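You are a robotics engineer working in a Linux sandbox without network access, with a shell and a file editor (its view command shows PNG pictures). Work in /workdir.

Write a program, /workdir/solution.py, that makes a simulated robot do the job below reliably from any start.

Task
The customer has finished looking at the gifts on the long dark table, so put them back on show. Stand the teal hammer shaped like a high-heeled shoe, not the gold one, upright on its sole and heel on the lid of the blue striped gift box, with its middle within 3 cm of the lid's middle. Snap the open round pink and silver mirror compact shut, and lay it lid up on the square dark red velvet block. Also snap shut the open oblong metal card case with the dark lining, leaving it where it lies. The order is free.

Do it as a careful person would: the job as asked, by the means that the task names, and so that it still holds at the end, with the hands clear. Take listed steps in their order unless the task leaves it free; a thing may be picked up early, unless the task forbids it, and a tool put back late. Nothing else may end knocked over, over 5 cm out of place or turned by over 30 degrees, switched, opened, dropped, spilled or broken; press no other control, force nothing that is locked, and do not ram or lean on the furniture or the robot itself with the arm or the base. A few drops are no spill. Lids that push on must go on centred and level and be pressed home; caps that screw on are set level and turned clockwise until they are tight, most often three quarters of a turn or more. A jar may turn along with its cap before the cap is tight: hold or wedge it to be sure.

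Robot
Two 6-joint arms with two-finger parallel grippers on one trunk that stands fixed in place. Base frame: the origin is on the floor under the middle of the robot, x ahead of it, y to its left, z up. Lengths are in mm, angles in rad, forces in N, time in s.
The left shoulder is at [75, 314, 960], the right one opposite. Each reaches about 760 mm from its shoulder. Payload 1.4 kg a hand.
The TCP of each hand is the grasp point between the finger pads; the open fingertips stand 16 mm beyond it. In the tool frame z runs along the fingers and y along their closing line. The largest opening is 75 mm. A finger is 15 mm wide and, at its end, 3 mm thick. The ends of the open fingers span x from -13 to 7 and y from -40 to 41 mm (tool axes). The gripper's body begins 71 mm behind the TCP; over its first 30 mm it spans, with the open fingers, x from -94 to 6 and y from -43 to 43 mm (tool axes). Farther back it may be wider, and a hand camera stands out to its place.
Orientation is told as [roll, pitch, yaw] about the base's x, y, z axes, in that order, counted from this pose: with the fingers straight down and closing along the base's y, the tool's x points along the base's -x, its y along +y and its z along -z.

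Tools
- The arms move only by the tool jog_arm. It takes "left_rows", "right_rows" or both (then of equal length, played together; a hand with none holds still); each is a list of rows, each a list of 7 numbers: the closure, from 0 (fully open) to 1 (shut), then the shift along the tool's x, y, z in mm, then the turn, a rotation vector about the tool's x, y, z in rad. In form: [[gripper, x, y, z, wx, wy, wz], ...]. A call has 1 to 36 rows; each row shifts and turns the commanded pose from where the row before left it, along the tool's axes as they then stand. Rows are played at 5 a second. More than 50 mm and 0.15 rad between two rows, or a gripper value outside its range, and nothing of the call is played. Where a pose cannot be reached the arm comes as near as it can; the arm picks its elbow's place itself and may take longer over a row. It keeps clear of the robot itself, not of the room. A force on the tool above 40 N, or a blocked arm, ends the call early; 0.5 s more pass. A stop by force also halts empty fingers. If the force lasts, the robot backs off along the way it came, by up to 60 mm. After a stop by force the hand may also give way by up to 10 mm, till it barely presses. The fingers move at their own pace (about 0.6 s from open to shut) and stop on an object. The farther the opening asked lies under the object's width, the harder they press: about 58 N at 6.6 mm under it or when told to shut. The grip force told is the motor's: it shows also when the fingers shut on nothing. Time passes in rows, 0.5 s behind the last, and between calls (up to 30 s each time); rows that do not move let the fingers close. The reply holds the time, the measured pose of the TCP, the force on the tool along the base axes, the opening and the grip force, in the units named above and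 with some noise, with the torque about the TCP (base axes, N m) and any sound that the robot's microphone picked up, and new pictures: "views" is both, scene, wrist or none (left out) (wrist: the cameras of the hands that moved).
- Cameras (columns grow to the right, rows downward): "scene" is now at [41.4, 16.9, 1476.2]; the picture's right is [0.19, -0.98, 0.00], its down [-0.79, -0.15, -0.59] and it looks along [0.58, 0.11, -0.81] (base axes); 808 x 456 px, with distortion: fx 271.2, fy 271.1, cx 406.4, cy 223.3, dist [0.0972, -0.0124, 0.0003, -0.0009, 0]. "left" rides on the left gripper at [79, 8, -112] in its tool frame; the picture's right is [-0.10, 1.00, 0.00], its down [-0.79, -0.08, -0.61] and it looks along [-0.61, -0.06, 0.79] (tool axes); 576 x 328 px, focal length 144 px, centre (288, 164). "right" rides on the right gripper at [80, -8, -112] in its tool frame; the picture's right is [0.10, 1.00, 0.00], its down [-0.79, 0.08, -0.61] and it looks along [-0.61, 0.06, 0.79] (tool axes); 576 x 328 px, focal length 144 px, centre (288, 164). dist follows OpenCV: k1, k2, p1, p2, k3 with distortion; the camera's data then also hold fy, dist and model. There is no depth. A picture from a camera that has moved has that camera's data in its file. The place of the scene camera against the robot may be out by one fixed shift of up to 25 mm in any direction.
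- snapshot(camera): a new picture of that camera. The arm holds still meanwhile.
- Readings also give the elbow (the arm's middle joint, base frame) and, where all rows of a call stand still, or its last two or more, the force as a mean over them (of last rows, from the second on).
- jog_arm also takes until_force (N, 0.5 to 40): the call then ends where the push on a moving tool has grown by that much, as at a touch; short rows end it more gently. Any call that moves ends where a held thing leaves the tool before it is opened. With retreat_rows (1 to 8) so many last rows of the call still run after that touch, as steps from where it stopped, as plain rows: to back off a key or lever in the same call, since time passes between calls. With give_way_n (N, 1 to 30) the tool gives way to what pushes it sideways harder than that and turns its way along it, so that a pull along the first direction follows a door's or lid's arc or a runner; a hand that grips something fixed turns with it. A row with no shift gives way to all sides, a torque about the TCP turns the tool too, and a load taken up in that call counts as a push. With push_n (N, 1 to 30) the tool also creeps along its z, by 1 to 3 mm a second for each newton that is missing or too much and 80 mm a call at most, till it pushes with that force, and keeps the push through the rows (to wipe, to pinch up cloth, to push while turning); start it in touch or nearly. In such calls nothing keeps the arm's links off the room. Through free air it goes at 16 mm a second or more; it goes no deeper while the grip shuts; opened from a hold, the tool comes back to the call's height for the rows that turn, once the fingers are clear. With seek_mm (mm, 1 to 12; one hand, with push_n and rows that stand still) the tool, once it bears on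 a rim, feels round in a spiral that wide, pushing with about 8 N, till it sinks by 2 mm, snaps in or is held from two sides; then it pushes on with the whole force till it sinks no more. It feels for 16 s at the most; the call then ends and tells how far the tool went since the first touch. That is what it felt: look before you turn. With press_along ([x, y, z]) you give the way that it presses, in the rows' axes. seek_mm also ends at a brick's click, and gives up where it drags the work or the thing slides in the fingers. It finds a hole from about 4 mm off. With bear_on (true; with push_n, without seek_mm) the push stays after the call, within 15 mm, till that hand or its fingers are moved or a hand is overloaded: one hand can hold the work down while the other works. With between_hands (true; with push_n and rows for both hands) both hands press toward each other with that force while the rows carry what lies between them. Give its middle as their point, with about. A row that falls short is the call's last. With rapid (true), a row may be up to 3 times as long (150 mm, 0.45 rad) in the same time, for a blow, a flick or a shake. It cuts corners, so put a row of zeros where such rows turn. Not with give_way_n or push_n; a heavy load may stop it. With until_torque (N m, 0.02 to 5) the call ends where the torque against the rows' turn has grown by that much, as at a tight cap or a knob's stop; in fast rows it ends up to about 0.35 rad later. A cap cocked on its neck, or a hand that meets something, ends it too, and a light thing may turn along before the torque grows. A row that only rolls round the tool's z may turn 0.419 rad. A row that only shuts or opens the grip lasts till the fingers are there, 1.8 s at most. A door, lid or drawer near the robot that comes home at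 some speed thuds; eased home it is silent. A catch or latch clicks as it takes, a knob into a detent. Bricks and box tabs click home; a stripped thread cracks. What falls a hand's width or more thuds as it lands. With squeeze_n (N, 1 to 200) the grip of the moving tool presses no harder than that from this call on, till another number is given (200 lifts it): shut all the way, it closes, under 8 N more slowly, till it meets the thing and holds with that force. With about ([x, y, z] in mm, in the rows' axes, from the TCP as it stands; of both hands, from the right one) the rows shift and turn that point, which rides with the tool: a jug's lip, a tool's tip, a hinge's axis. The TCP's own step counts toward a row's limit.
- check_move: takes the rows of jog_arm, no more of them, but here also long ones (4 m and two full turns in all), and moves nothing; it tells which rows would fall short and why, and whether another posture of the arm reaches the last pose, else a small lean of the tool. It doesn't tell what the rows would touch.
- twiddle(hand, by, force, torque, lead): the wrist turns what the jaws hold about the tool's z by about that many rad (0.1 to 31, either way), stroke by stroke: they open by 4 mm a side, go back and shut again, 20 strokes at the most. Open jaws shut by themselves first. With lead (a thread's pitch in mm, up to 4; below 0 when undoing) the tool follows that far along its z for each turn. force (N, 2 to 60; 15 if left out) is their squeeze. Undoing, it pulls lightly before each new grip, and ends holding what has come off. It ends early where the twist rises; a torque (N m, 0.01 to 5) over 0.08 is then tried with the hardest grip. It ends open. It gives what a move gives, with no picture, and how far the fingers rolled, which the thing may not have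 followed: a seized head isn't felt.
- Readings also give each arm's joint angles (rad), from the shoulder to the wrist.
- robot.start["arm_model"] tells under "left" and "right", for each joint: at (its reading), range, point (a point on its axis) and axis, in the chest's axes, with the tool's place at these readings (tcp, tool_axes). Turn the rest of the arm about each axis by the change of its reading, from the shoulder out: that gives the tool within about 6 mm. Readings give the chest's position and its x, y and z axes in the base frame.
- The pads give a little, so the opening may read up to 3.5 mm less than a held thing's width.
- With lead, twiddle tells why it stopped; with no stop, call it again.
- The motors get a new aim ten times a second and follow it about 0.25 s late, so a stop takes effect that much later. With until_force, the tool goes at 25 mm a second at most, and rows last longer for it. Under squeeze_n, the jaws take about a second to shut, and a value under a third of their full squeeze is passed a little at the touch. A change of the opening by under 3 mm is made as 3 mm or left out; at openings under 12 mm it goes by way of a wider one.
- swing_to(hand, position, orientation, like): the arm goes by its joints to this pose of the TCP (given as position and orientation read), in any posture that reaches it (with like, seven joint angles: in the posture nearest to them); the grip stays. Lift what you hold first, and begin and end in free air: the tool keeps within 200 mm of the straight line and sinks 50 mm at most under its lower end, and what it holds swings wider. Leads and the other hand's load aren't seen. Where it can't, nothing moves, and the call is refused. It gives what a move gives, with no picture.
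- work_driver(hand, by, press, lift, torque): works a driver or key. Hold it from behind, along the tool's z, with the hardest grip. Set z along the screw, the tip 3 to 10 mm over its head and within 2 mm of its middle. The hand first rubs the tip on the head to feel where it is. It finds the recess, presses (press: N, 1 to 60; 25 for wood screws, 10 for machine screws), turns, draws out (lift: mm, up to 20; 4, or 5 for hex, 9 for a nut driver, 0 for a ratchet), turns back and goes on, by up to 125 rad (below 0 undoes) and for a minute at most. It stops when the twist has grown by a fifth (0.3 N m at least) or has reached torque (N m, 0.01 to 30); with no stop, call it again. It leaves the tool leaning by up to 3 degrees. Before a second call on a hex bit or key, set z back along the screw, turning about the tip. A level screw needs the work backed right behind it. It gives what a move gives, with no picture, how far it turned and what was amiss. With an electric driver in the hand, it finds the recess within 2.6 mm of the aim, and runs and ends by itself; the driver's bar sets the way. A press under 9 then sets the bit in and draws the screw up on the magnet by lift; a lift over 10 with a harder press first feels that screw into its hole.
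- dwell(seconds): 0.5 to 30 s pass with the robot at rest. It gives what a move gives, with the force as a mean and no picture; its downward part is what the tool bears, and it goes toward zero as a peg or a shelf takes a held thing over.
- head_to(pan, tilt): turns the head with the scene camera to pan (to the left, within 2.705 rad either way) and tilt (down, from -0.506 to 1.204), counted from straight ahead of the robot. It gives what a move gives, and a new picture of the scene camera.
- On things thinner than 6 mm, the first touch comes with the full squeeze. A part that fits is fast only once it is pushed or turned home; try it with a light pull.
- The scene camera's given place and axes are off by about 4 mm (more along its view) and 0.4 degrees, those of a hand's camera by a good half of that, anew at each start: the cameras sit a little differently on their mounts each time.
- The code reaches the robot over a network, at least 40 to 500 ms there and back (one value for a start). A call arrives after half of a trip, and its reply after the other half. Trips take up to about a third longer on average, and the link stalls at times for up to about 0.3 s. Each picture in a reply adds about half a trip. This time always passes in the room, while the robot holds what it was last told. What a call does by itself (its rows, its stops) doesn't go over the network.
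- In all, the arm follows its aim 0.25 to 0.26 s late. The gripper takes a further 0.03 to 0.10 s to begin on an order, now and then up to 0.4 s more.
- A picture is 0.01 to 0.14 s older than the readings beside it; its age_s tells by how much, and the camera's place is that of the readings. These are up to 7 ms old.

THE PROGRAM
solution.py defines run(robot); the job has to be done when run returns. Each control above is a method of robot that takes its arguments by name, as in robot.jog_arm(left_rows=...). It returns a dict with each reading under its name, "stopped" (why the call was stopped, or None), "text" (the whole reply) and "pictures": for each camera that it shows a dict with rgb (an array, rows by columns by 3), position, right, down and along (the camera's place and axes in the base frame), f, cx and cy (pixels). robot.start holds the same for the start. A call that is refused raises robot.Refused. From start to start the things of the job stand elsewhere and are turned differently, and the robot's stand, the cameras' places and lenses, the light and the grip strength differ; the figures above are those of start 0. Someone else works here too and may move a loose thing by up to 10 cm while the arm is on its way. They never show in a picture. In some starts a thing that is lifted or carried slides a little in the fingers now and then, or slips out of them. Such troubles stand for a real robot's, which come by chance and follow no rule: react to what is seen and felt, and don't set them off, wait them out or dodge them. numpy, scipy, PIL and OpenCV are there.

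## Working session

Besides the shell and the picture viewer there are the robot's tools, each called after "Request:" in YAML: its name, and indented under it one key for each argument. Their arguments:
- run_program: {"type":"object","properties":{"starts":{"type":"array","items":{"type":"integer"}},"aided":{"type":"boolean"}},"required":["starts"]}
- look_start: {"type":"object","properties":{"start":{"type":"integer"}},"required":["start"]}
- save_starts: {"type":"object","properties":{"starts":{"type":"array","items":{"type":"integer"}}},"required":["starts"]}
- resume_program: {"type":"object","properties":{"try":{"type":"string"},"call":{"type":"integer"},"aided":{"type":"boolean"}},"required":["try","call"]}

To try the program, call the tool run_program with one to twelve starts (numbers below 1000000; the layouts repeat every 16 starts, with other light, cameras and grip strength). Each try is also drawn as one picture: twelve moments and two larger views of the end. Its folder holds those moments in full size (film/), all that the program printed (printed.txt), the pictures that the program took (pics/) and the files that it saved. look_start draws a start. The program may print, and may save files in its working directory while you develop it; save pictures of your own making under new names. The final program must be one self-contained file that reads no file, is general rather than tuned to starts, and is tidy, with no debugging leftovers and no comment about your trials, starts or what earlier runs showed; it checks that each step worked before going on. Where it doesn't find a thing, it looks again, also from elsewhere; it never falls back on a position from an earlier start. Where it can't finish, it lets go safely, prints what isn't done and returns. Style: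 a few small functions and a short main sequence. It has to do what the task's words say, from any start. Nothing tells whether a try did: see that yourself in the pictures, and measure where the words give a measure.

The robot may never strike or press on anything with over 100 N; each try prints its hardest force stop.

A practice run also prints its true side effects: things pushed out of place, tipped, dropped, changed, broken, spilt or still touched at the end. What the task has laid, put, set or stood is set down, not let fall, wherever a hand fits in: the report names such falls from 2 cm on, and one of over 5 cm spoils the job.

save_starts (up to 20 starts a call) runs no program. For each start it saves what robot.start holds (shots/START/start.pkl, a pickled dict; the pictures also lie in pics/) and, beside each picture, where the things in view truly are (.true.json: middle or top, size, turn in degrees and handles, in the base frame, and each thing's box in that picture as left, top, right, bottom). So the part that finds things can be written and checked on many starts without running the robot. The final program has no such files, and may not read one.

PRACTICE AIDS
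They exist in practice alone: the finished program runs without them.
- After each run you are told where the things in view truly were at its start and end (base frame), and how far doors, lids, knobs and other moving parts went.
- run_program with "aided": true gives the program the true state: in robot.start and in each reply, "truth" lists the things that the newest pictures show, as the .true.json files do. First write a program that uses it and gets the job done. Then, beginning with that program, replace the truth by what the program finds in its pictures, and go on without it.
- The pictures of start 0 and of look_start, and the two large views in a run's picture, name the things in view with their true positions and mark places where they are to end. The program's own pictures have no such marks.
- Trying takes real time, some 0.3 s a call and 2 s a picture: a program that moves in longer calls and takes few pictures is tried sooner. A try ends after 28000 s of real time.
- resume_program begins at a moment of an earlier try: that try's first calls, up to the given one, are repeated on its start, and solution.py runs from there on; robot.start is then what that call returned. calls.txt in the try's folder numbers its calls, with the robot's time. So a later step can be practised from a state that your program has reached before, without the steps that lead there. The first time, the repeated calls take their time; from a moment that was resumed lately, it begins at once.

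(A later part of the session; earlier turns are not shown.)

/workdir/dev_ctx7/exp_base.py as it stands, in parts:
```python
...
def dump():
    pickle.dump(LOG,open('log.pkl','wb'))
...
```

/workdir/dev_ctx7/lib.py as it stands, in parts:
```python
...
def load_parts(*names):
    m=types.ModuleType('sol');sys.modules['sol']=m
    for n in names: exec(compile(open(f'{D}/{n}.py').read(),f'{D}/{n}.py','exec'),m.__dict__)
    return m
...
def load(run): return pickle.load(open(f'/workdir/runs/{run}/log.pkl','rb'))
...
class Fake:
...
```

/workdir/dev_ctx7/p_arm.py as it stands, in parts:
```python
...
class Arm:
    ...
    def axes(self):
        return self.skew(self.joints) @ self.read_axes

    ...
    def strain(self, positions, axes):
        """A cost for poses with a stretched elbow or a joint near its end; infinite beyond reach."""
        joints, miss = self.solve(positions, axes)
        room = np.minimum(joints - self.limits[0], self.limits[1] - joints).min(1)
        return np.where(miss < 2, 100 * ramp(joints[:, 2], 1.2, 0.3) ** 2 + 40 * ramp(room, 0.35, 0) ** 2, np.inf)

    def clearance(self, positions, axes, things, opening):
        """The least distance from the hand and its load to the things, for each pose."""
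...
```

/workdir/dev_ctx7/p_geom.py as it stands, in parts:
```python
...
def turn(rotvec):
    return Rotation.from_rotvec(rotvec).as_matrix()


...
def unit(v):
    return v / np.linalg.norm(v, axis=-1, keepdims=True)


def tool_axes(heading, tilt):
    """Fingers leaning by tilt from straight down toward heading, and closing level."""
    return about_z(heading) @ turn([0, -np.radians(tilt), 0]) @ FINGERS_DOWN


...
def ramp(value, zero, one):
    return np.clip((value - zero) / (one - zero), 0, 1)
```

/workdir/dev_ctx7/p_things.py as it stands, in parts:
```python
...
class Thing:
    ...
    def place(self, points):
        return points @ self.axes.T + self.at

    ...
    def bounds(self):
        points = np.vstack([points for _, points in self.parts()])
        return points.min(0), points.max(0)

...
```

Request:
run_program:
  starts: [512,513,514,515,516,517,518,519,520,521,522,523]

```text
start 512: the program ran to its end; ended at 331 s after 172 calls; force stops 0; side effects: none; picture: runs/031_start512/film.png
truly, at the start (base frame, mm): shoe hammer middle [522.0, 503.0, 798.0], turned 0.0 degrees; stock box lid middle [540.0, 202.0, 823.0], turned -90.0 degrees; pink mirror compact lid middle [453.0, -72.0, 793.0], turned to 100.1 degrees (shut 0.0, open 115.0); mirror compact middle [442.0, -105.0, 763.0], turned -19.0 degrees; velvet plinth middle [601.0, -16.0, 775.0], turned -152.0 degrees; teal card case lid middle [380.0, 245.0, 803.0], turned to 100.0 degrees (shut 0.0, open 115.0); shoe hammer middle [505.0, 572.0, 798.0], turned 0.0 degrees; card case middle [380.0, 202.0, 765.0], turned -90.0 degrees; order pad middle [420.0, 726.0, 766.0], turned -86.0 degrees; velvet corner middle [589.0, -58.0, 791.0], turned to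 14.0 degrees (shut 0.0, open 26.0); stock box middle [540.0, 202.0, 794.0], turned -90.0 degrees
truly, at the end (base frame, mm): shoe hammer middle [547.0, 196.0, 871.0], turned -62.0 degrees; stock box lid middle [540.0, 202.0, 823.0], turned -90.0 degrees; pink mirror compact lid middle [607.0, -8.0, 800.0], turned to -0.0 degrees (shut 0.0, open 115.0); mirror compact middle [607.0, -8.0, 793.0], turned -14.0 degrees; velvet plinth middle [601.0, -16.0, 775.0], turned -151.0 degrees; teal card case lid middle [380.0, 202.0, 773.0], turned to -0.0 degrees (shut 0.0, open 115.0); shoe hammer middle [505.0, 572.0, 798.0], turned 0.0 degrees; order pad middle [420.0, 726.0, 766.0], turned -86.0 degrees; stock box lid middle [500.0, -526.0, 815.0], turned -89.0 degrees; stock box middle [500.0, -526.0, 790.0], turned -89.0 degrees
truly, parts that move: pink mirror compact lid turns from 0 (shut) to 115 (open) degrees: 100.1 at the start, -0 to 100.1 on the way, -0 at the end; teal card case lid turns from 0 (shut) to 115 (open) degrees: 100 at the start, -0 to 100 on the way, -0 at the end; velvet corner turns from 0 (shut) to 26 (open) degrees: 14 at the start, 14 to 14 on the way, 14 at the end; brass tack slides from 0 (shut) to 9 (open) mm: 0 at the start, 0 to 0 on the way, 0 at the end

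start 513: the program ran to its end; ended at 365 s after 189 calls; force stops 0; side effects: none; picture: runs/031_start513/film.png
truly, at the start (base frame, mm): shoe hammer middle [414.0, 474.0, 798.0], turned 0.0 degrees; stock box lid middle [540.0, 183.0, 823.0], turned -90.0 degrees; pink mirror compact lid middle [438.0, -18.0, 793.0], turned to 100.1 degrees (shut 0.0, open 115.0); mirror compact middle [429.0, -52.0, 763.0], turned -14.0 degrees; velvet plinth middle [541.0, -115.0, 775.0], turned -160.0 degrees; teal card case lid middle [380.0, 226.0, 803.0], turned to 100.0 degrees (shut 0.0, open 115.0); card case middle [380.0, 183.0, 765.0], turned -90.0 degrees; stock box middle [540.0, 183.0, 794.0], turned -90.0 degrees; velvet corner middle [523.0, -155.0, 791.0], turned to 14.0 degrees (shut 0.0, open 26.0); shoe hammer middle [505.0, 553.0, 798.0], turned 0.0 degrees
truly, at the end (base frame, mm): shoe hammer middle [544.0, 173.0, 871.0], turned -61.0 degrees; stock box lid middle [540.0, 183.0, 823.0], turned -90.0 degrees; pink mirror compact lid middle [540.0, -109.0, 800.0], turned to -0.0 degrees (shut 0.0, open 115.0); mirror compact middle [540.0, -108.0, 793.0], turned -26.0 degrees; velvet plinth middle [541.0, -115.0, 775.0], turned -160.0 degrees; teal card case lid middle [380.0, 182.0, 773.0], turned to -0.0 degrees (shut 0.0, open 115.0); order pad middle [420.0, 726.0, 766.0], turned -86.0 degrees; shoe hammer middle [505.0, 553.0, 798.0], turned 0.0 degrees; stock box lid middle [500.0, -526.0, 815.0], turned -89.0 degrees; stock box middle [500.0, -526.0, 790.0], turned -89.0 degrees
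truly, parts that move: pink mirror compact lid turns from 0 (shut) to 115 (open) degrees: 100.1 at the start, -0 to 100.1 on the way, -0 at the end; teal card case lid turns from 0 (shut) to 115 (open) degrees: 100 at the start, -0 to 100 on the way, -0 at the end; velvet corner turns from 0 (shut) to 26 (open) degrees: 14 at the start, 14 to 14 on the way, 14 at the end; brass tack slides from 0 (shut) to 9 (open) mm: 0 at the start, 0 to 0 on the way, 0 at the end
Setback with the hammer: the hammer isn't where it was.

start 514: the program ran to its end; ended at 335 s after 163 calls; force stops 0; side effects: none; picture: runs/031_start514/film.png
truly, at the start (base frame, mm): shoe hammer middle [572.0, 263.0, 798.0], turned 0.0 degrees; stock box lid middle [612.0, 80.0, 823.0], turned -90.0 degrees; pink mirror compact lid middle [396.0, -294.0, 793.0], turned to 100.1 degrees (shut 0.0, open 115.0); mirror compact middle [426.0, -276.0, 763.0], turned 120.0 degrees; velvet plinth middle [593.0, -186.0, 775.0], turned 154.0 degrees; teal card case lid middle [452.0, 123.0, 803.0], turned to 100.0 degrees (shut 0.0, open 115.0); shoe hammer middle [577.0, 450.0, 798.0], turned 0.0 degrees; velvet corner middle [552.0, -200.0, 791.0], turned to 14.0 degrees (shut 0.0, open 26.0); card case middle [452.0, 80.0, 765.0], turned -90.0 degrees; order pad middle [420.0, 726.0, 766.0], turned -86.0 degrees
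truly, at the end (base frame, mm): shoe hammer middle [625.0, 69.0, 871.0], turned -56.0 degrees; stock box lid middle [612.0, 80.0, 823.0], turned -90.0 degrees; pink mirror compact lid middle [604.0, -182.0, 800.0], turned to -0.0 degrees (shut 0.0, open 115.0); mirror compact middle [604.0, -182.0, 793.0], turned 130.0 degrees; velvet plinth middle [593.0, -186.0, 775.0], turned 154.0 degrees; teal card case lid middle [453.0, 79.0, 773.0], turned to -0.0 degrees (shut 0.0, open 115.0); order pad middle [420.0, 726.0, 766.0], turned -86.0 degrees; stock box lid middle [500.0, -526.0, 815.0], turned -89.0 degrees; stock box middle [500.0, -526.0, 790.0], turned -89.0 degrees
truly, parts that move: pink mirror compact lid turns from 0 (shut) to 115 (open) degrees: 100.1 at the start, -0 to 100.1 on the way, -0 at the end; teal card case lid turns from 0 (shut) to 115 (open) degrees: 100 at the start, -0 to 100 on the way, -0 at the end; velvet corner turns from 0 (shut) to 26 (open) degrees: 14 at the start, 14 to 14 on the way, 14 at the end; brass tack slides from 0 (shut) to 9 (open) mm: 0 at the start, 0 to 0 on the way, 0 at the end

start 515: the program ran to its end; ended at 655 s after 190 calls; force stops 0; side effects: hammer shelf tipped; hammer shelf was dropped, not set down; shoe hammer was let fall 9 cm into its place; picture: runs/031_start515/film.png
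truly, at the start (base frame, mm): shoe hammer middle [686.0, 121.0, 798.0], turned 0.0 degrees; stock box lid middle [640.0, -66.0, 823.0], turned -90.0 degrees; pink mirror compact lid middle [546.0, -389.0, 793.0], turned to 100.1 degrees (shut 0.0, open 115.0); mirror compact middle [513.0, -378.0, 763.0], turned -107.0 degrees; velvet plinth middle [714.0, -361.0, 775.0], turned 146.0 degrees; teal card case lid middle [480.0, -23.0, 803.0], turned to 100.0 degrees (shut 0.0, open 115.0); shoe hammer middle [605.0, 304.0, 798.0], turned 0.0 degrees; card case middle [480.0, -66.0, 765.0], turned -90.0 degrees
truly, at the end (base frame, mm): shoe hammer middle [621.0, 143.0, 782.0], turned -5.0 degrees; stock box lid middle [640.0, -66.0, 823.0], turned -90.0 degrees; pink mirror compact lid middle [724.0, -363.0, 800.0], turned to -0.0 degrees (shut 0.0, open 115.0); velvet plinth middle [714.0, -361.0, 775.0], turned 146.0 degrees; teal card case lid middle [482.0, -67.0, 773.0], turned to -0.0 degrees (shut 0.0, open 115.0)
truly, parts that move: pink mirror compact lid turns from 0 (shut) to 115 (open) degrees: 100.1 at the start, -0 to 100.1 on the way, -0 at the end; teal card case lid turns from 0 (shut) to 115 (open) degrees: 100 at the start, -0 to 100 on the way, -0 at the end; velvet corner turns from 0 (shut) to 26 (open) degrees: 14 at the start, 13.9 to 14 on the way, 13.9 at the end; brass tack slides from 0 (shut) to 9 (open) mm: 0 at the start, 0 to 0 on the way, 0 at the end
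Setback with the hammer: it slipped out of the fingers.
Setback with the hammer: the hammer can't be made out.
Setback with the hammer: there is no sign of the hammer.
Setback with the hammer: there is no sign of the hammer.
Setback with the hammer: there is no sign of the hammer.
Setback with the hammer: there is no sign of the hammer.
Setback with the hammer: there is no sign of the hammer.
Setback with the hammer: there is no sign of the hammer.
Setback with the hammer: there is no sign of the hammer.
Setback with the hammer: there is no sign of the hammer.
Not done: standing the hammer on the gift box.

start 516: the program ran to its end; ended at 343 s after 170 calls; force stops 0; side effects: none; picture: runs/031_start516/film.png
truly, at the start (base frame, mm): shoe hammer middle [688.0, 261.0, 798.0], turned 0.0 degrees; stock box lid middle [660.0, 80.0, 823.0], turned -90.0 degrees; pink mirror compact lid middle [431.0, -142.0, 793.0], turned to 100.1 degrees (shut 0.0, open 115.0); mirror compact middle [421.0, -109.0, 763.0], turned -163.0 degrees; velvet plinth middle [639.0, -123.0, 775.0], turned 58.0 degrees; teal card case lid middle [500.0, 123.0, 803.0], turned to 100.0 degrees (shut 0.0, open 115.0); shoe hammer middle [625.0, 450.0, 798.0], turned 0.0 degrees; card case middle [500.0, 80.0, 765.0], turned -90.0 degrees; order pad middle [470.0, 726.0, 766.0], turned -86.0 degrees; velvet corner middle [629.0, -81.0, 791.0], turned to 14.0 degrees (shut 0.0, open 26.0)
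truly, at the end (base frame, mm): shoe hammer middle [669.0, 76.0, 871.0], turned -55.0 degrees; stock box lid middle [660.0, 80.0, 823.0], turned -90.0 degrees; pink mirror compact lid middle [640.0, -134.0, 800.0], turned to -0.0 degrees (shut 0.0, open 115.0); mirror compact middle [640.0, -134.0, 793.0], turned -177.0 degrees; velvet plinth middle [639.0, -123.0, 775.0], turned 58.0 degrees; teal card case lid middle [501.0, 79.0, 773.0], turned to -0.0 degrees (shut 0.0, open 115.0); order pad middle [470.0, 726.0, 766.0], turned -86.0 degrees; stock box lid middle [550.0, -526.0, 815.0], turned -89.0 degrees
truly, parts that move: pink mirror compact lid turns from 0 (shut) to 115 (open) degrees: 100.1 at the start, -0 to 100.1 on the way, -0 at the end; teal card case lid turns from 0 (shut) to 115 (open) degrees: 100 at the start, -0 to 100 on the way, -0 at the end; velvet corner turns from 0 (shut) to 26 (open) degrees: 14 at the start, 14 to 14 on the way, 14 at the end

start 517: the program ran to its end; ended at 347 s after 171 calls; force stops 0; side effects: none; picture: runs/031_start517/film.png
truly, at the start (base frame, mm): shoe hammer middle [586.0, 410.0, 798.0], turned 0.0 degrees; stock box lid middle [640.0, 162.0, 823.0], turned -90.0 degrees; pink mirror compact lid middle [490.0, -166.0, 793.0], turned to 100.1 degrees (shut 0.0, open 115.0); mirror compact middle [485.0, -201.0, 763.0], turned -9.0 degrees; velvet plinth middle [670.0, -131.0, 775.0], turned 95.0 degrees; teal card case lid middle [480.0, 205.0, 803.0], turned to 100.0 degrees (shut 0.0, open 115.0); shoe hammer middle [605.0, 532.0, 798.0], turned 0.0 degrees; card case middle [480.0, 162.0, 765.0], turned -90.0 degrees; order pad middle [520.0, 726.0, 766.0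], turned -86.0 degrees; velvet corner middle [637.0, -103.0, 791.0], turned to 14.0 degrees (shut 0.0, open 26.0)
truly, at the end (base frame, mm): shoe hammer middle [647.0, 149.0, 871.0], turned -56.0 degrees; stock box lid middle [640.0, 162.0, 823.0], turned -90.0 degrees; pink mirror compact lid middle [679.0, -135.0, 800.0], turned to -0.0 degrees (shut 0.0, open 115.0); mirror compact middle [679.0, -134.0, 793.0], turned -31.0 degrees; velvet plinth middle [670.0, -131.0, 775.0], turned 95.0 degrees; teal card case lid middle [480.0, 161.0, 773.0], turned to -0.0 degrees (shut 0.0, open 115.0)
truly, parts that move: pink mirror compact lid turns from 0 (shut) to 115 (open) degrees: 100.1 at the start, -0 to 100.1 on the way, -0 at the end; teal card case lid turns from 0 (shut) to 115 (open) degrees: 100 at the start, -0 to 100 on the way, -0 at the end; velvet corner turns from 0 (shut) to 26 (open) degrees: 14 at the start, 14 to 14 on the way, 14 at the end; brass tack slides from 0 (shut) to 9 (open) mm: 0 at the start, 0 to 0 on the way, 0 at the end

start 518: the program ran to its end; ended at 625 s after 211 calls; force stops 0; side effects: hammer shelf tipped; hammer shelf was dropped, not set down; picture: runs/031_start518/film.png
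truly, at the start (base frame, mm): shoe hammer middle [457.0, 230.0, 798.0], turned 0.0 degrees; stock box lid middle [627.0, 80.0, 823.0], turned -90.0 degrees; pink mirror compact lid middle [552.0, -77.0, 793.0], turned to 100.1 degrees (shut 0.0, open 115.0); mirror compact middle [527.0, -101.0, 763.0], turned -46.0 degrees; velvet plinth middle [648.0, -266.0, 775.0], turned -18.0 degrees; teal card case lid middle [467.0, 123.0, 803.0], turned to 100.0 degrees (shut 0.0, open 115.0); shoe hammer middle [592.0, 450.0, 798.0], turned 0.0 degrees; card case middle [467.0, 80.0, 765.0], turned -90.0 degrees; order pad middle [470.0, 726.0, 766.0], turned -86.0 degrees
truly, at the end (base frame, mm): shoe hammer middle [439.0, 247.0, 782.0], turned -168.0 degrees; stock box lid middle [627.0, 79.0, 823.0], turned -90.0 degrees; pink mirror compact lid middle [639.0, -272.0, 800.0], turned to -0.0 degrees (shut 0.0, open 115.0); mirror compact middle [640.0, -272.0, 793.0], turned -66.0 degrees; velvet plinth middle [648.0, -266.0, 775.0], turned -18.0 degrees; teal card case lid middle [468.0, 79.0, 773.0], turned to -0.0 degrees (shut 0.0, open 115.0); stock box lid middle [550.0, -526.0, 815.0], turned -89.0 degrees
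truly, parts that move: pink mirror compact lid turns from 0 (shut) to 115 (open) degrees: 100.1 at the start, -0 to 100.1 on the way, -0 at the end; teal card case lid turns from 0 (shut) to 115 (open) degrees: 100 at the start, -0 to 100 on the way, -0 at the end; velvet corner turns from 0 (shut) to 26 (open) degrees: 14 at the start, 14 to 14 on the way, 14 at the end; brass tack slides from 0 (shut) to 9 (open) mm: 0 at the start, 0 to 0 on the way, 0 at the end
Setback with the hammer: it slipped out of the fingers.
Setback with the hammer: it slipped out of the fingers.
Setback with the hammer: the hammer can't be made out.
Setback with the hammer: there is no sign of the hammer.
Setback with the hammer: there is no sign of the hammer.
Setback with the hammer: there is no sign of the hammer.
Setback with the hammer: there is no sign of the hammer.
Setback with the hammer: there is no sign of the hammer.
Setback with the hammer: there is no sign of the hammer.
Setback with the hammer: there is no sign of the hammer.
Not done: standing the hammer on the gift box.

start 519: the program ran to its end; ended at 387 s after 177 calls; force stops 0; side effects: none; picture: runs/031_start519/film.png
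truly, at the start (base frame, mm): shoe hammer middle [594.0, 478.0, 798.0], turned 0.0 degrees; stock box lid middle [590.0, 202.0, 823.0], turned -90.0 degrees; pink mirror compact lid middle [465.0, -21.0, 793.0], turned to 100.1 degrees (shut 0.0, open 115.0); mirror compact middle [434.0, -4.0, 763.0], turned -119.0 degrees; velvet plinth middle [684.0, -126.0, 775.0], turned -169.0 degrees; teal card case lid middle [430.0, 245.0, 803.0], turned to 100.0 degrees (shut 0.0, open 115.0); card case middle [430.0, 202.0, 765.0], turned -90.0 degrees; stock box middle [590.0, 202.0, 794.0], turned -90.0 degrees
truly, at the end (base frame, mm): shoe hammer middle [595.0, 196.0, 871.0], turned -55.0 degrees; stock box lid middle [591.0, 202.0, 823.0], turned -90.0 degrees; pink mirror compact lid middle [688.0, -121.0, 800.0], turned to -0.0 degrees (shut 0.0, open 115.0); velvet plinth middle [684.0, -126.0, 775.0], turned -169.0 degrees; teal card case lid middle [430.0, 201.0, 773.0], turned to -0.0 degrees (shut 0.0, open 115.0); shoe hammer middle [555.0, 572.0, 798.0], turned 0.0 degrees; order pad middle [470.0, 776.0, 766.0], turned -86.0 degrees
truly, parts that move: pink mirror compact lid turns from 0 (shut) to 115 (open) degrees: 100.1 at the start, -0 to 100.1 on the way, -0 at the end; teal card case lid turns from 0 (shut) to 115 (open) degrees: 100 at the start, -0 to 100 on the way, -0 at the end; velvet corner turns from 0 (shut) to 26 (open) degrees: 14 at the start, 14 to 14 on the way, 14 at the end; brass tack slides from 0 (shut) to 9 (open) mm: 0 at the start, 0 to 0 on the way, 0 at the end

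start 520: the program ran to its end; ended at 370 s after 198 calls; force stops 0; side effects: none; picture: runs/031_start520/film.png
truly, at the start (base frame, mm): shoe hammer middle [435.0, 381.0, 798.0], turned 0.0 degrees; stock box lid middle [540.0, 220.0, 823.0], turned -90.0 degrees; pink mirror compact lid middle [443.0, -171.0, 793.0], turned to 100.1 degrees (shut 0.0, open 115.0); mirror compact middle [436.0, -137.0, 763.0], turned -168.0 degrees; velvet plinth middle [409.0, 28.0, 775.0], turned -63.0 degrees; teal card case lid middle [380.0, 263.0, 803.0], turned to 100.0 degrees (shut 0.0, open 115.0); velvet corner middle [450.0, 14.0, 791.0], turned to 14.0 degrees (shut 0.0, open 26.0); shoe hammer middle [505.0, 590.0, 798.0], turned 0.0 degrees; card case middle [380.0, 220.0, 765.0], turned -90.0 degrees; order pad middle [420.0, 776.0, 766.0], turned -86.0 degrees; stock box middle [540.0, 220.0, 794.0], turned -90.0 degrees
truly, at the end (base frame, mm): shoe hammer middle [542.0, 215.0, 871.0], turned -66.0 degrees; stock box lid middle [540.0, 220.0, 823.0], turned -90.0 degrees; pink mirror compact lid middle [399.0, 30.0, 800.0], turned to -0.0 degrees (shut 0.0, open 115.0); mirror compact middle [399.0, 30.0, 793.0], turned 163.0 degrees; velvet plinth middle [409.0, 29.0, 775.0], turned -63.0 degrees; teal card case lid middle [380.0, 219.0, 773.0], turned to -0.0 degrees (shut 0.0, open 115.0); shoe hammer middle [505.0, 590.0, 798.0], turned 0.0 degrees; order pad middle [420.0, 776.0, 766.0], turned -86.0 degrees; stock box lid middle [500.0, -476.0, 815.0], turned -89.0 degrees; stock box middle [500.0, -476.0, 790.0], turned -89.0 degrees
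truly, parts that move: pink mirror compact lid turns from 0 (shut) to 115 (open) degrees: 100.1 at the start, -0 to 100.1 on the way, -0 at the end; teal card case lid turns from 0 (shut) to 115 (open) degrees: 100 at the start, -0 to 100 on the way, -0 at the end; velvet corner turns from 0 (shut) to 26 (open) degrees: 14 at the start, 14 to 14 on the way, 14 at the end; brass tack slides from 0 (shut) to 9 (open) mm: 0 at the start, 0 to 0 on the way, 0 at the end
Setback with the compact: it slipped out of the fingers.

start 521: the program ran to its end; ended at 370 s after 193 calls; force stops 0; side effects: none; picture: runs/031_start521/film.png
truly, at the start (base frame, mm): shoe hammer middle [497.0, 245.0, 798.0], turned 0.0 degrees; stock box lid middle [590.0, 47.0, 823.0], turned -90.0 degrees; pink mirror compact lid middle [433.0, -102.0, 793.0], turned to 100.1 degrees (shut 0.0, open 115.0); mirror compact middle [419.0, -134.0, 763.0], turned -24.0 degrees; velvet plinth middle [569.0, -179.0, 775.0], turned 51.0 degrees; teal card case lid middle [430.0, 90.0, 803.0], turned to 100.0 degrees (shut 0.0, open 115.0); shoe hammer middle [555.0, 417.0, 798.0], turned 0.0 degrees; velvet corner middle [565.0, -136.0, 791.0], turned to 14.0 degrees (shut 0.0, open 26.0); card case middle [430.0, 47.0, 765.0], turned -90.0 degrees; stock box middle [590.0, 47.0, 794.0], turned -90.0 degrees; order pad middle [470.0, 776.0, 766.0], turned -86.0 degrees
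truly, at the end (base frame, mm): shoe hammer middle [599.0, 36.0, 871.0], turned -55.0 degrees; stock box lid middle [590.0, 47.0, 823.0], turned -90.0 degrees; pink mirror compact lid middle [565.0, -191.0, 800.0], turned to -0.0 degrees (shut 0.0, open 115.0); mirror compact middle [566.0, -190.0, 793.0], turned -10.0 degrees; velvet plinth middle [569.0, -179.0, 775.0], turned 51.0 degrees; teal card case lid middle [430.0, 46.0, 773.0], turned to -0.0 degrees (shut 0.0, open 115.0)
truly, parts that move: pink mirror compact lid turns from 0 (shut) to 115 (open) degrees: 100.1 at the start, -0 to 100.1 on the way, -0 at the end; teal card case lid turns from 0 (shut) to 115 (open) degrees: 100 at the start, -0 to 100 on the way, -0 at the end; velvet corner turns from 0 (shut) to 26 (open) degrees: 14 at the start, 13.9 to 14 on the way, 13.9 at the end; brass tack slides from 0 (shut) to 9 (open) mm: 0 at the start, 0 to 0 on the way, 0 at the end
Setback with the compact: it slipped out of the fingers.

start 522: the program ran to its end; ended at 354 s after 162 calls; force stops 0; side effects: none; picture: runs/031_start522/film.png
truly, at the start (base frame, mm): shoe hammer middle [568.0, 239.0, 798.0], turned 0.0 degrees; stock box lid middle [590.0, 17.0, 823.0], turned -90.0 degrees; pink mirror compact lid middle [462.0, -101.0, 793.0], turned to 100.1 degrees (shut 0.0, open 115.0); mirror compact middle [495.0, -114.0, 763.0], turned 68.0 degrees; velvet plinth middle [590.0, -288.0, 775.0], turned 70.0 degrees; teal card case lid middle [430.0, 60.0, 803.0], turned to 100.0 degrees (shut 0.0, open 115.0); shoe hammer middle [555.0, 387.0, 798.0], turned 0.0 degrees; card case middle [430.0, 17.0, 765.0], turned -90.0 degrees; velvet corner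 middle [572.0, -249.0, 791.0], turned to 14.0 degrees (shut 0.0, open 26.0); stock box middle [590.0, 17.0, 794.0], turned -90.0 degrees; stock box lid middle [550.0, -476.0, 815.0], turned -89.0 degrees
truly, at the end (base frame, mm): shoe hammer middle [594.0, 13.0, 871.0], turned -57.0 degrees; stock box lid middle [590.0, 17.0, 823.0], turned -90.0 degrees; pink mirror compact lid middle [599.0, -296.0, 800.0], turned to -0.0 degrees (shut 0.0, open 115.0); mirror compact middle [599.0, -295.0, 793.0], turned 28.0 degrees; velvet plinth middle [590.0, -288.0, 775.0], turned 70.0 degrees; teal card case lid middle [431.0, 16.0, 773.0], turned to -0.0 degrees (shut 0.0, open 115.0); order pad middle [470.0, 776.0, 766.0], turned -86.0 degrees
truly, parts that move: pink mirror compact lid turns from 0 (shut) to 115 (open) degrees: 100.1 at the start, -0 to 100.1 on the way, -0 at the end; teal card case lid turns from 0 (shut) to 115 (open) degrees: 100 at the start, -0 to 100 on the way, -0 at the end; velvet corner turns from 0 (shut) to 26 (open) degrees: 14 at the start, 13.9 to 14 on the way, 13.9 at the end; brass tack slides from 0 (shut) to 9 (open) mm: 0 at the start, 0 to 0 on the way, 0 at the end

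start 523: the program ran to its end; ended at 388 s after 174 calls; force stops 0; side effects: none; picture: runs/031_start523/film.png
truly, at the start (base frame, mm): shoe hammer middle [541.0, 379.0, 798.0], turned 0.0 degrees; stock box lid middle [678.0, 80.0, 823.0], turned -90.0 degrees; pink mirror compact lid middle [618.0, -178.0, 793.0], turned to 100.1 degrees (shut 0.0, open 115.0); mirror compact middle [603.0, -146.0, 763.0], turned -155.0 degrees; velvet plinth middle [687.0, -290.0, 775.0], turned 52.0 degrees; teal card case lid middle [518.0, 123.0, 803.0], turned to 100.0 degrees (shut 0.0, open 115.0); shoe hammer middle [643.0, 450.0, 798.0], turned 0.0 degrees; card case middle [518.0, 80.0, 765.0], turned -90.0 degrees; order pad middle [470.0, 726.0, 766.0], turned -86.0 degrees; velvet corner middle [682.0, -247.0, 791.0], turned to 14.0 degrees (shut 0.0, open 26.0)
truly, at the end (base frame, mm): shoe hammer middle [683.0, 84.0, 871.0], turned -56.0 degrees; stock box lid middle [678.0, 79.0, 823.0], turned -90.0 degrees; pink mirror compact lid middle [683.0, -296.0, 800.0], turned to -0.0 degrees (shut 0.0, open 115.0); mirror compact middle [683.0, -296.0, 793.0], turned 101.0 degrees; velvet plinth middle [687.0, -290.0, 775.0], turned 52.0 degrees; teal card case lid middle [518.0, 80.0, 773.0], turned to -0.0 degrees (shut 0.0, open 115.0); order pad middle [470.0, 726.0, 766.0], turned -86.0 degrees; stock box lid middle [550.0, -526.0, 815.0], turned -89.0 degrees
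truly, parts that move: pink mirror compact lid turns from 0 (shut) to 115 (open) degrees: 100.1 at the start, -0 to 100.1 on the way, -0 at the end; teal card case lid turns from 0 (shut) to 115 (open) degrees: 100 at the start, -0 to 100 on the way, -0 at the end; velvet corner turns from 0 (shut) to 26 (open) degrees: 14 at the start, 14 to 14 on the way, 14 at the end; brass tack slides from 0 (shut) to 9 (open) mm: 0 at the start, 0 to 0 on the way, 0 at the end
```

View /workdir/runs/031_start515/film.png

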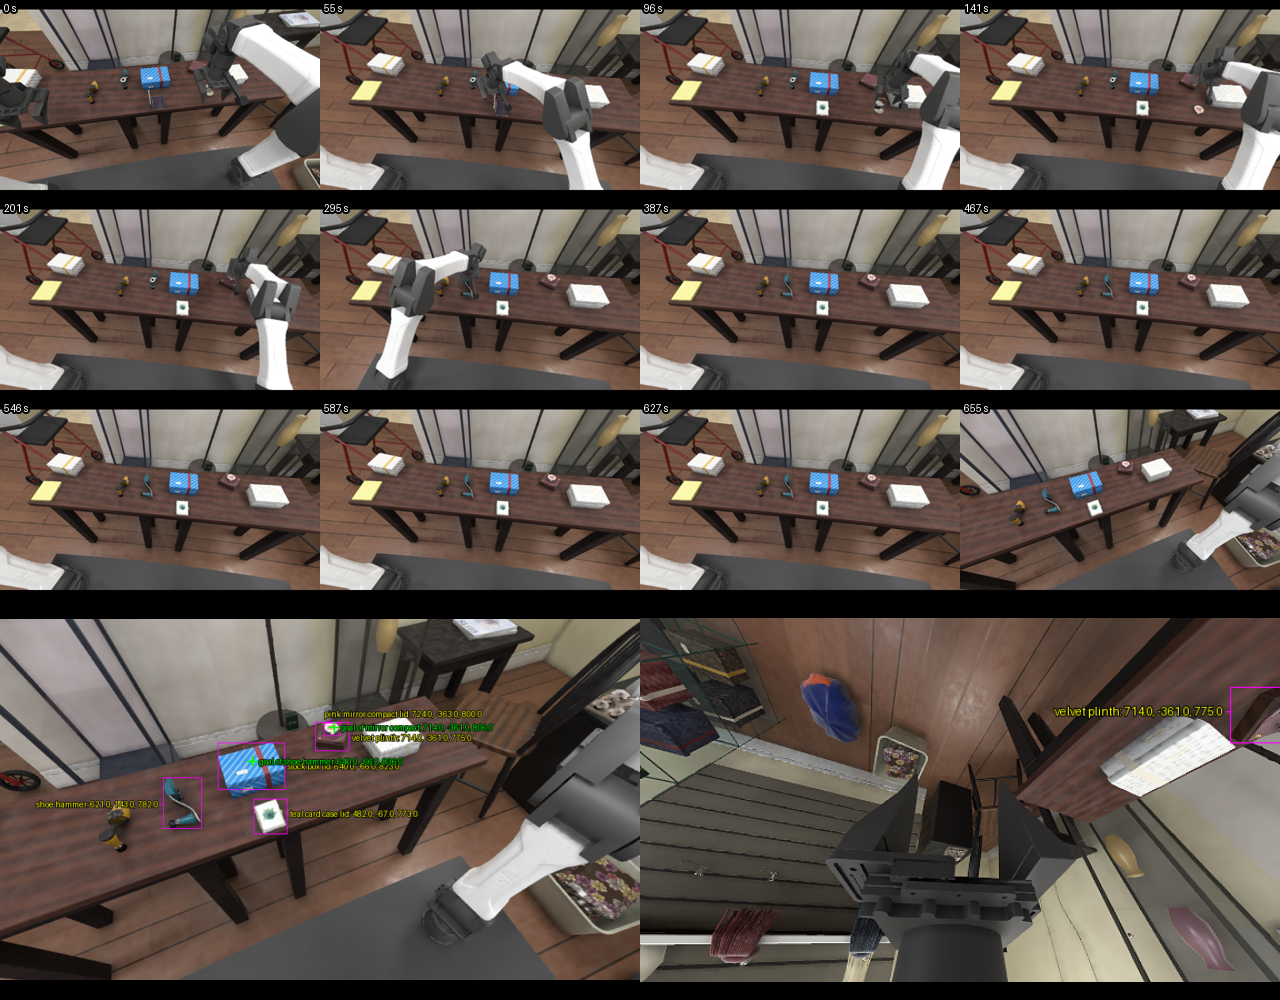

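```bash
cd /workdir/runs && sed -n '118,160p' 031_start515/calls.txt | cut -c1-200; echo; sed -n '125,185p' 031_start518/calls.txt | cut -c1-200; ls 031_start515/pics | grep png | tr '\n' ' '
```

```text
118 232.3 s jog_arm
119 236.1 s jog_arm
120 237.1 s jog_arm
121 237.8 s jog_arm
122 241.7 s jog_arm
123 242.7 s jog_arm
124 243.5 s jog_arm
125 252.5 s jog_arm
126 253.5 s jog_arm
127 254.3 s jog_arm
128 258.6 s jog_arm
129 263.9 s jog_arm
130 264.9 s jog_arm
131 265.9 s jog_arm
132 266.9 s jog_arm
133 267.7 s jog_arm
134 269.3 s jog_arm
135 270.3 s jog_arm
136 271.1 s jog_arm
137 272.5 s jog_arm
138 273.3 s jog_arm
139 274.5 s jog_arm
140 275.9 s jog_arm
141 277.1 s jog_arm
142 278.3 s jog_arm
143 279.3 s jog_arm
144 280.2 s jog_arm
145 281.2 s jog_arm
146 282.9 s jog_arm
147 285.4 s jog_arm
148 287.4 s jog_arm
149 288.8 s jog_arm
150 294.1 s jog_arm
151 295.0 s jog_arm
152 295.8 s jog_arm
153 306.9 s jog_arm
154 307.8 s jog_arm
155 308.6 s jog_arm
156 315.0 s jog_arm
157 316.0 s jog_arm
158 316.8 s jog_arm
159 323.3 s jog_arm
160 324.3 s jog_arm

125 239.0 s jog_arm
126 239.8 s jog_arm
127 243.6 s jog_arm
128 250.4 s jog_arm
129 251.4 s jog_arm
130 252.3 s jog_arm
131 253.1 s jog_arm
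132 254.5 s jog_arm
133 255.6 s jog_arm
134 256.4 s jog_arm
135 257.7 s jog_arm
136 258.6 s jog_arm
137 259.7 s jog_arm
138 260.9 s jog_arm
139 262.2 s jog_arm
140 264.2 s jog_arm
141 265.5 s jog_arm
142 267.5 s jog_arm
143 268.5 s jog_arm
144 274.5 s jog_arm
145 275.5 s jog_arm
146 276.5 s jog_arm
147 277.2 s jog_arm
148 281.0 s jog_arm
149 287.4 s jog_arm
150 288.4 s jog_arm
151 289.3 s jog_arm
152 290.1 s jog_arm
153 291.4 s jog_arm
154 292.4 s jog_arm
155 293.2 s jog_arm
156 294.6 s jog_arm
157 295.3 s jog_arm
158 296.5 s jog_arm
159 297.5 s jog_arm
160 298.8 s jog_arm
161 300.0 s jog_arm
162 301.2 s jog_arm
163 302.1 s jog_arm
164 304.9 s jog_arm
165 305.9 s jog_arm
166 308.6 s jog_arm
167 309.6 s jog_arm
168 313.6 s jog_arm
169 315.5 s jog_arm
170 316.9 s jog_arm
171 319.5 s jog_arm
172 320.7 s jog_arm
173 321.5 s jog_arm
174 328.5 s jog_arm
175 329.5 s jog_arm
176 330.2 s jog_arm
177 337.6 s jog_arm
178 338.6 s jog_arm
179 339.3 s jog_arm
180 341.6 s jog_arm
181 342.6 s jog_arm
182 343.5 s jog_arm
183 344.5 s jog_arm
184 345.5 s jog_arm
185 346.4 s jog_arm
000_left.png 000_right.png 000_scene.png 008_scene.png 013_right.png 018_right.png 023_right.png 047_right.png 051_right.png 056_right.png 061_right.png 083_right.png 087_right.png 091_right.png 096_right.png 099_right.png 122_right.png 139_right.png 146_left.png 149_left.png 153_left.png 160_left.png 163_left.png 165_left.png 181_left.png 184_left.png 188_left.png 191_left.png 198_scene.png 199_scene.png 200_scene.png 201_scene.png 202_scene.png 203_scene.png 204_scene.png 205_scene.png 206_scene.png 207_scene.png 208_scene.png 209_scene.png 210_scene.png 211_scene.png 212_scene.png 213_scene.png 214_scene.png 215_scene.png 216_scene.png 217_scene.png 218_scene.png 219_scene.png 220_scene.png 221_scene.png 
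```

```bash
cd /workdir/runs && python3 - <<'E'
import glob,cv2,numpy as np,os
rows=[]
for r,n0 in (('031_start515',3),('031_start518',8)):
    P=sorted(glob.glob(r+'/pics/*_left.png'))[1:]
    print(r,[os.path.basename(p)[:3] for p in P])
    P=P[-8:] if n0==3 else P[-12:]
    for p in P:
        im=cv2.resize(cv2.imread(p)[0:270,128:448],(320,270));cv2.putText(im,r[9:]+' '+os.path.basename(p)[:3],(2,14),0,.5,(0,255,255),1);rows.append(im)
cv2.imwrite('/workdir/v/a.png',np.vstack([np.hstack(rows[i:i+4]) for i in range(0,len(rows),4)]))
E
```

```text
031_start515 ['146', '149', '153', '160', '163', '165', '181', '184', '188', '191']
031_start518 ['012', '017', '022', '046', '147', '150', '156', '159', '162', '174', '180', '183', '185', '202', '206', '210', '216']
```

View /workdir/v/a.png

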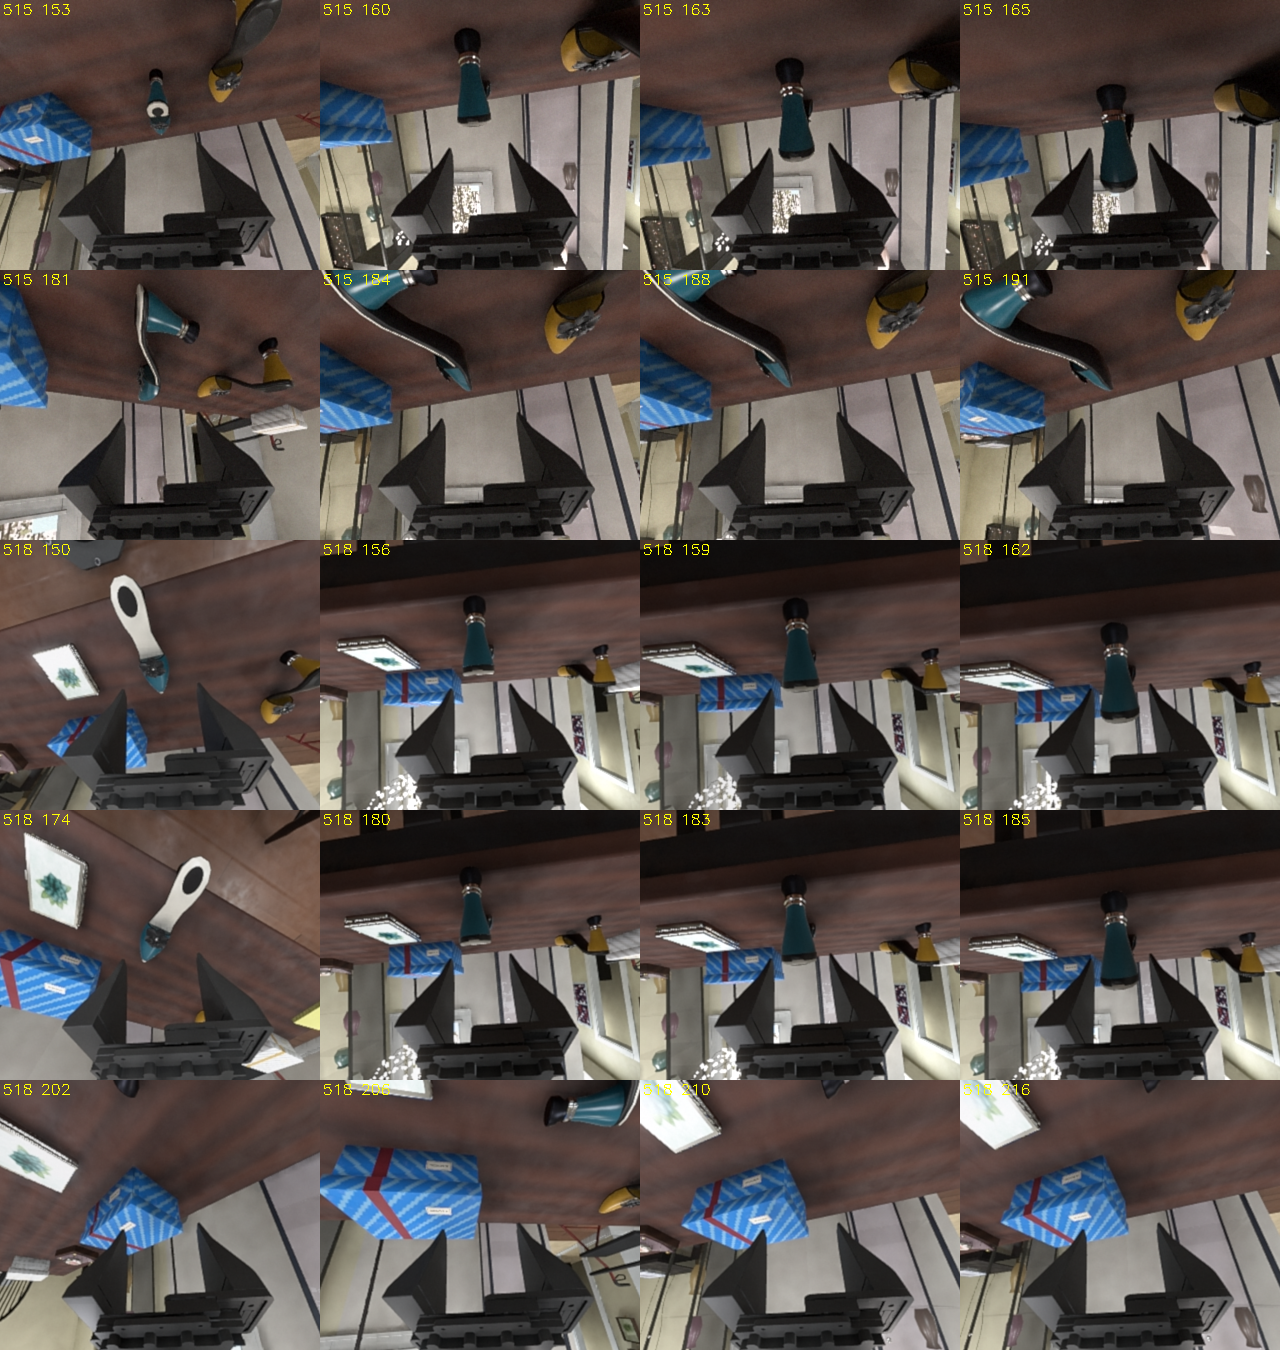

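```bash
cd /workdir/dev && python3 - <<'E'
from lib import *
S=load_parts('p_geom','p_things','p_see','p_arm','p_task')
L=load('030_start459');a=S.Arm(Fake(L[0][2]),'left')
print(a.limits.round(2),a.rest.round(2));print(a.pivots.round(),a.tcp.round())
for z,ts in((784,(-30,-15,0,15,30,45)),(875,(45,60,75,90))):
  print('z',z,'r',list(range(350,751,50)))
  for t in ts:
    P=np.array([[75+r,314,z] for r in range(350,751,50)],float);A=np.array([S.tool_axes(0,t)]*len(P))
    print('  tilt',t,a.strain(P,A).round())
print('roll at tilt 80, r=550',[(r,a.strain(np.array([[625.,314,875]]),(S.tool_axes(0,80)@S.turn([0,0,np.radians(r)]))[None]).round()[0]) for r in range(-180,181,30)])
print('yaw at tilt 0, r=450',[(r,a.strain(np.array([[525.,314,784]]),(S.tool_axes(r,0))[None]).round()[0]) for r in range(-180,181,30)])
E
cat > ../solution.py <<'E'
import pickle
def run(robot):
    pickle.dump(robot.start, open('start.pkl', 'wb'))
    o = robot.head_to(pan=0.1, tilt=0.95)
    for t in o['truth']:
        if 'hammer' in t['name']: print(t)
E
```

```text
[[-2.58 -1.54  0.03 -1.54  0.03 -2.06]
 [ 3.02  2.06  3.05  1.54  3.11  2.06]] [-0.55  0.08  1.69  1.37  1.58 -0.55]
[[  60.  300.  919.]
 [  77.  310.  960.]
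 [  95.  321. 1223.]
 [ 310.  453. 1233.]
 [ 344.  474. 1159.]
 [ 310.  453. 1124.]] [266. 455. 993.]
z 784 r [350, 400, 450, 500, 550, 600, 650, 700, 750]
  tilt -30 [inf inf inf inf inf inf inf inf inf]
  tilt -15 [ 0. 50. inf inf inf inf inf inf inf]
  tilt 0 [ 0.  0. 16. inf inf inf inf inf inf]
  tilt 15 [ 0.  0.  0.  5. inf inf inf inf inf]
  tilt 30 [ 0.  0.  0.  0.  1. 98. inf inf inf]
  tilt 45 [ 0.  0.  0.  0.  0.  0. 41. inf inf]
z 875 r [350, 400, 450, 500, 550, 600, 650, 700, 750]
  tilt 45 [ 0.  0.  0.  0.  0.  2. inf inf inf]
  tilt 60 [ 0.  0.  0.  0.  0.  0.  0. 75. inf]
  tilt 75 [11.  0.  0.  0.  0.  0.  0.  3. inf]
  tilt 90 [inf inf inf 30.  8.  0.  0.  0. 40.]
roll at tilt 80, r=550 [(-180, np.float64(inf)), (-150, np.float64(inf)), (-120, np.float64(inf)), (-90, np.float64(0.0)), (-60, np.float64(0.0)), (-30, np.float64(0.0)), (0, np.float64(0.0)), (30, np.float64(0.0)), (60, np.float64(0.0)), (90, np.float64(0.0)), (120, np.float64(inf)), (150, np.float64(inf)), (180, np.float64(inf))]
yaw at tilt 0, r=450 [(-180, np.float64(inf)), (-150, np.float64(inf)), (-120, np.float64(36.0)), (-90, np.float64(0.0)), (-60, np.float64(2.0)), (-30, np.float64(10.0)), (0, np.float64(16.0)), (30, np.float64(11.0)), (60, np.float64(3.0)), (90, np.float64(0.0)), (120, np.float64(23.0)), (150, np.float64(inf)), (180, np.float64(inf))]
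```

Request:
resume_program:
  try: "031_start515"
  call: 168
  aided: true

```text
start 515: the program ran to its end; ended at 361 s after 1 calls; force stops 0; side effects: hammer shelf tipped; hammer shelf was dropped, not set down; shoe hammer was let fall 9 cm into its place; picture: runs/032_start515/film.png
truly, at the start (base frame, mm): shoe hammer middle [686.0, 121.0, 798.0], turned 0.0 degrees; stock box lid middle [640.0, -66.0, 823.0], turned -90.0 degrees; pink mirror compact lid middle [546.0, -389.0, 793.0], turned to 100.1 degrees (shut 0.0, open 115.0); mirror compact middle [513.0, -378.0, 763.0], turned -107.0 degrees; velvet plinth middle [714.0, -361.0, 775.0], turned 146.0 degrees; teal card case lid middle [480.0, -23.0, 803.0], turned to 100.0 degrees (shut 0.0, open 115.0); shoe hammer middle [605.0, 304.0, 798.0], turned 0.0 degrees; card case middle [480.0, -66.0, 765.0], turned -90.0 degrees
truly, at the end (base frame, mm): shoe hammer middle [621.0, 143.0, 782.0], turned -5.0 degrees; stock box lid middle [640.0, -66.0, 823.0], turned -90.0 degrees; pink mirror compact lid middle [724.0, -363.0, 800.0], turned to -0.0 degrees (shut 0.0, open 115.0); mirror compact middle [724.0, -363.0, 793.0], turned -109.0 degrees; velvet plinth middle [714.0, -361.0, 775.0], turned 146.0 degrees; teal card case lid middle [482.0, -67.0, 773.0], turned to -0.0 degrees (shut 0.0, open 115.0)
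truly, parts that move: pink mirror compact lid turns from 0 (shut) to 115 (open) degrees: 100.1 at the start, -0 to 100.1 on the way, -0 at the end; teal card case lid turns from 0 (shut) to 115 (open) degrees: 100 at the start, -0 to 100 on the way, -0 at the end; velvet corner turns from 0 (shut) to 26 (open) degrees: 14 at the start, 13.9 to 14 on the way, 13.9 at the end
{'name': 'shoe hammer', 'centre': [621.0, 143.0, 782.0], 'size': [168.0, 47.0, 76.0], 'yaw': -5.0, 'tilt': 86, 'foot_top_z': [746.0, 818.0]}
```

```bash
cd /workdir/dev && cat > f1.py <<'E'
# reach for standing a fallen hammer on the box, by grip
from lib import *
from itertools import product
S=load_parts('p_geom','p_things','p_see','p_arm','p_task')
L=load('030_start459');A={s:S.Arm(Fake(L[0][2]),s) for s in('left','right')}
boxes=[(540,202),(540,183),(612,80),(640,-66),(660,80),(640,162),(627,80),(590,202),(540,220),(590,47),(590,17),(678,80),(590,89),(723,80)]
P=np.array([-19,0,37.]);h=S.unit(np.array([1,0,-1.]))
def grasp(side,phi,flip):
    up=np.array([0,side,0.]);z=np.sin(np.radians(phi))*h-np.cos(np.radians(phi))*up;x=-np.cos(np.radians(phi))*h-np.sin(np.radians(phi))*up
    x=x*flip;return np.column_stack([x,np.cross(z,x),z])
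for bx in boxes:
    box=S.Thing('blue box',np.array([*bx,760.]),-90);case=S.Thing('case',np.array([bx[0]-160,bx[1],760.]),-90);row=[]
    for side,flip in product((1,-1),(1,-1)):
        out=[]
        for name,a in A.items():
            O=[]
            for phi,across in product((15,25,35,45),range(0,360,5)):
                t=S.Thing('teal hammer',box.at+0,box.yaw+across);t.at=box.at+t.axes@[4,0,73]
                m=(box.bounds()[1]-abs((t.place(S.FEET)-box.at)@box.axes))[:,:2].min()
                if m>8: O.append((t.place(P),t.axes@grasp(side,phi,flip),phi,across,m))
            p,R=np.array([o[0] for o in O]),np.array([o[1] for o in O]);c=np.maximum(a.strain(p,R),a.strain(p+[0,0,42],R))
            g=a.clearance(p,R,[box,case],32);c=c+120*S.ramp(g,25,0)**2;j=c.argmin()
            out.append('%s %3.0f φ%d a%3d g%2.0f'%(name[0],c[j],O[j][2],O[j][3],g[j]) if np.isfinite(c[j]) else name[0]+' -'+' '*14)
        row.append(' '.join(out))
    print(bx,' | '.join(row))
E
python3 f1.py
```

```text
(540, 202) l -               r  34 φ45 a165 g15 | l   4 φ45 a130 g20 r   5 φ35 a185 g20 | l  20 φ45 a 50 g15 r -               | l   4 φ45 a  0 g20 r  11 φ15 a 45 g17
(540, 183) l 105 φ35 a220 g 7 r  27 φ45 a165 g15 | l   4 φ45 a130 g20 r   4 φ45 a175 g20 | l  19 φ45 a 50 g15 r -               | l   4 φ45 a  0 g20 r   8 φ25 a 50 g19
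(612, 80) l -               r  22 φ45 a150 g15 | l   4 φ45 a130 g20 r   4 φ45 a150 g20 | l  18 φ45 a 50 g15 r -               | l   4 φ45 a  0 g20 r   5 φ35 a 50 g20
(640, -66) l -               r  18 φ45 a130 g15 | l   6 φ35 a130 g20 r   4 φ45 a130 g20 | l  29 φ45 a 30 g15 r -               | l   5 φ45 a 20 g20 r   4 φ45 a 35 g20
(660, 80) l -               r  47 φ45 a155 g15 | l   4 φ45 a130 g20 r   8 φ35 a170 g20 | l  18 φ45 a 50 g15 r -               | l   4 φ45 a  0 g20 r   9 φ25 a 50 g19
(640, 162) l -               r  96 φ45 a170 g15 | l   4 φ45 a130 g20 r  19 φ15 a185 g17 | l  20 φ45 a 50 g15 r -               | l   4 φ45 a  0 g20 r  30 φ15 a 45 g17
(627, 80) l -               r  28 φ45 a150 g15 | l   4 φ45 a130 g20 r   5 φ45 a160 g20 | l  18 φ45 a 50 g15 r -               | l   4 φ45 a  0 g20 r   6 φ35 a 50 g20
(590, 202) l -               r  70 φ45 a175 g15 | l   4 φ45 a130 g20 r  14 φ25 a190 g19 | l  22 φ45 a 50 g15 r -               | l   4 φ45 a  0 g20 r  25 φ15 a 45 g17
(540, 220) l 102 φ35 a225 g 7 r  44 φ45 a170 g15 | l   4 φ45 a130 g20 r   7 φ35 a185 g20 | l  21 φ45 a 50 g15 r -               | l   4 φ45 a  0 g20 r  14 φ15 a 45 g17
(590, 47) l -               r  19 φ45 a145 g15 | l   4 φ45 a130 g20 r   4 φ45 a130 g20 | l  18 φ45 a 45 g15 r -               | l   4 φ45 a  0 g20 r   4 φ45 a 50 g20
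(590, 17) l -               r  18 φ45 a135 g15 | l   4 φ45 a130 g20 r   4 φ45 a130 g20 | l  18 φ45 a 45 g15 r -               | l   4 φ45 a  0 g20 r   4 φ45 a 40 g20
(678, 80) l -               r  64 φ45 a160 g15 | l   4 φ45 a130 g20 r  11 φ25 a175 g19 | l  20 φ45 a 50 g15 r -               | l   4 φ45 a 10 g20 r  13 φ15 a 45 g17
(590, 89) l -               r  20 φ45 a150 g15 | l   4 φ45 a130 g20 r   4 φ45 a145 g20 | l  18 φ45 a 50 g15 r -               | l   4 φ45 a  0 g20 r   5 φ35 a 50 g20
(723, 80) l -               r -               | l   6 φ35 a130 g20 r  48 φ15 a185 g17 | l  36 φ45 a 40 g15 r -               | l   5 φ35 a 25 g20 r  60 φ15 a 45 g17
```

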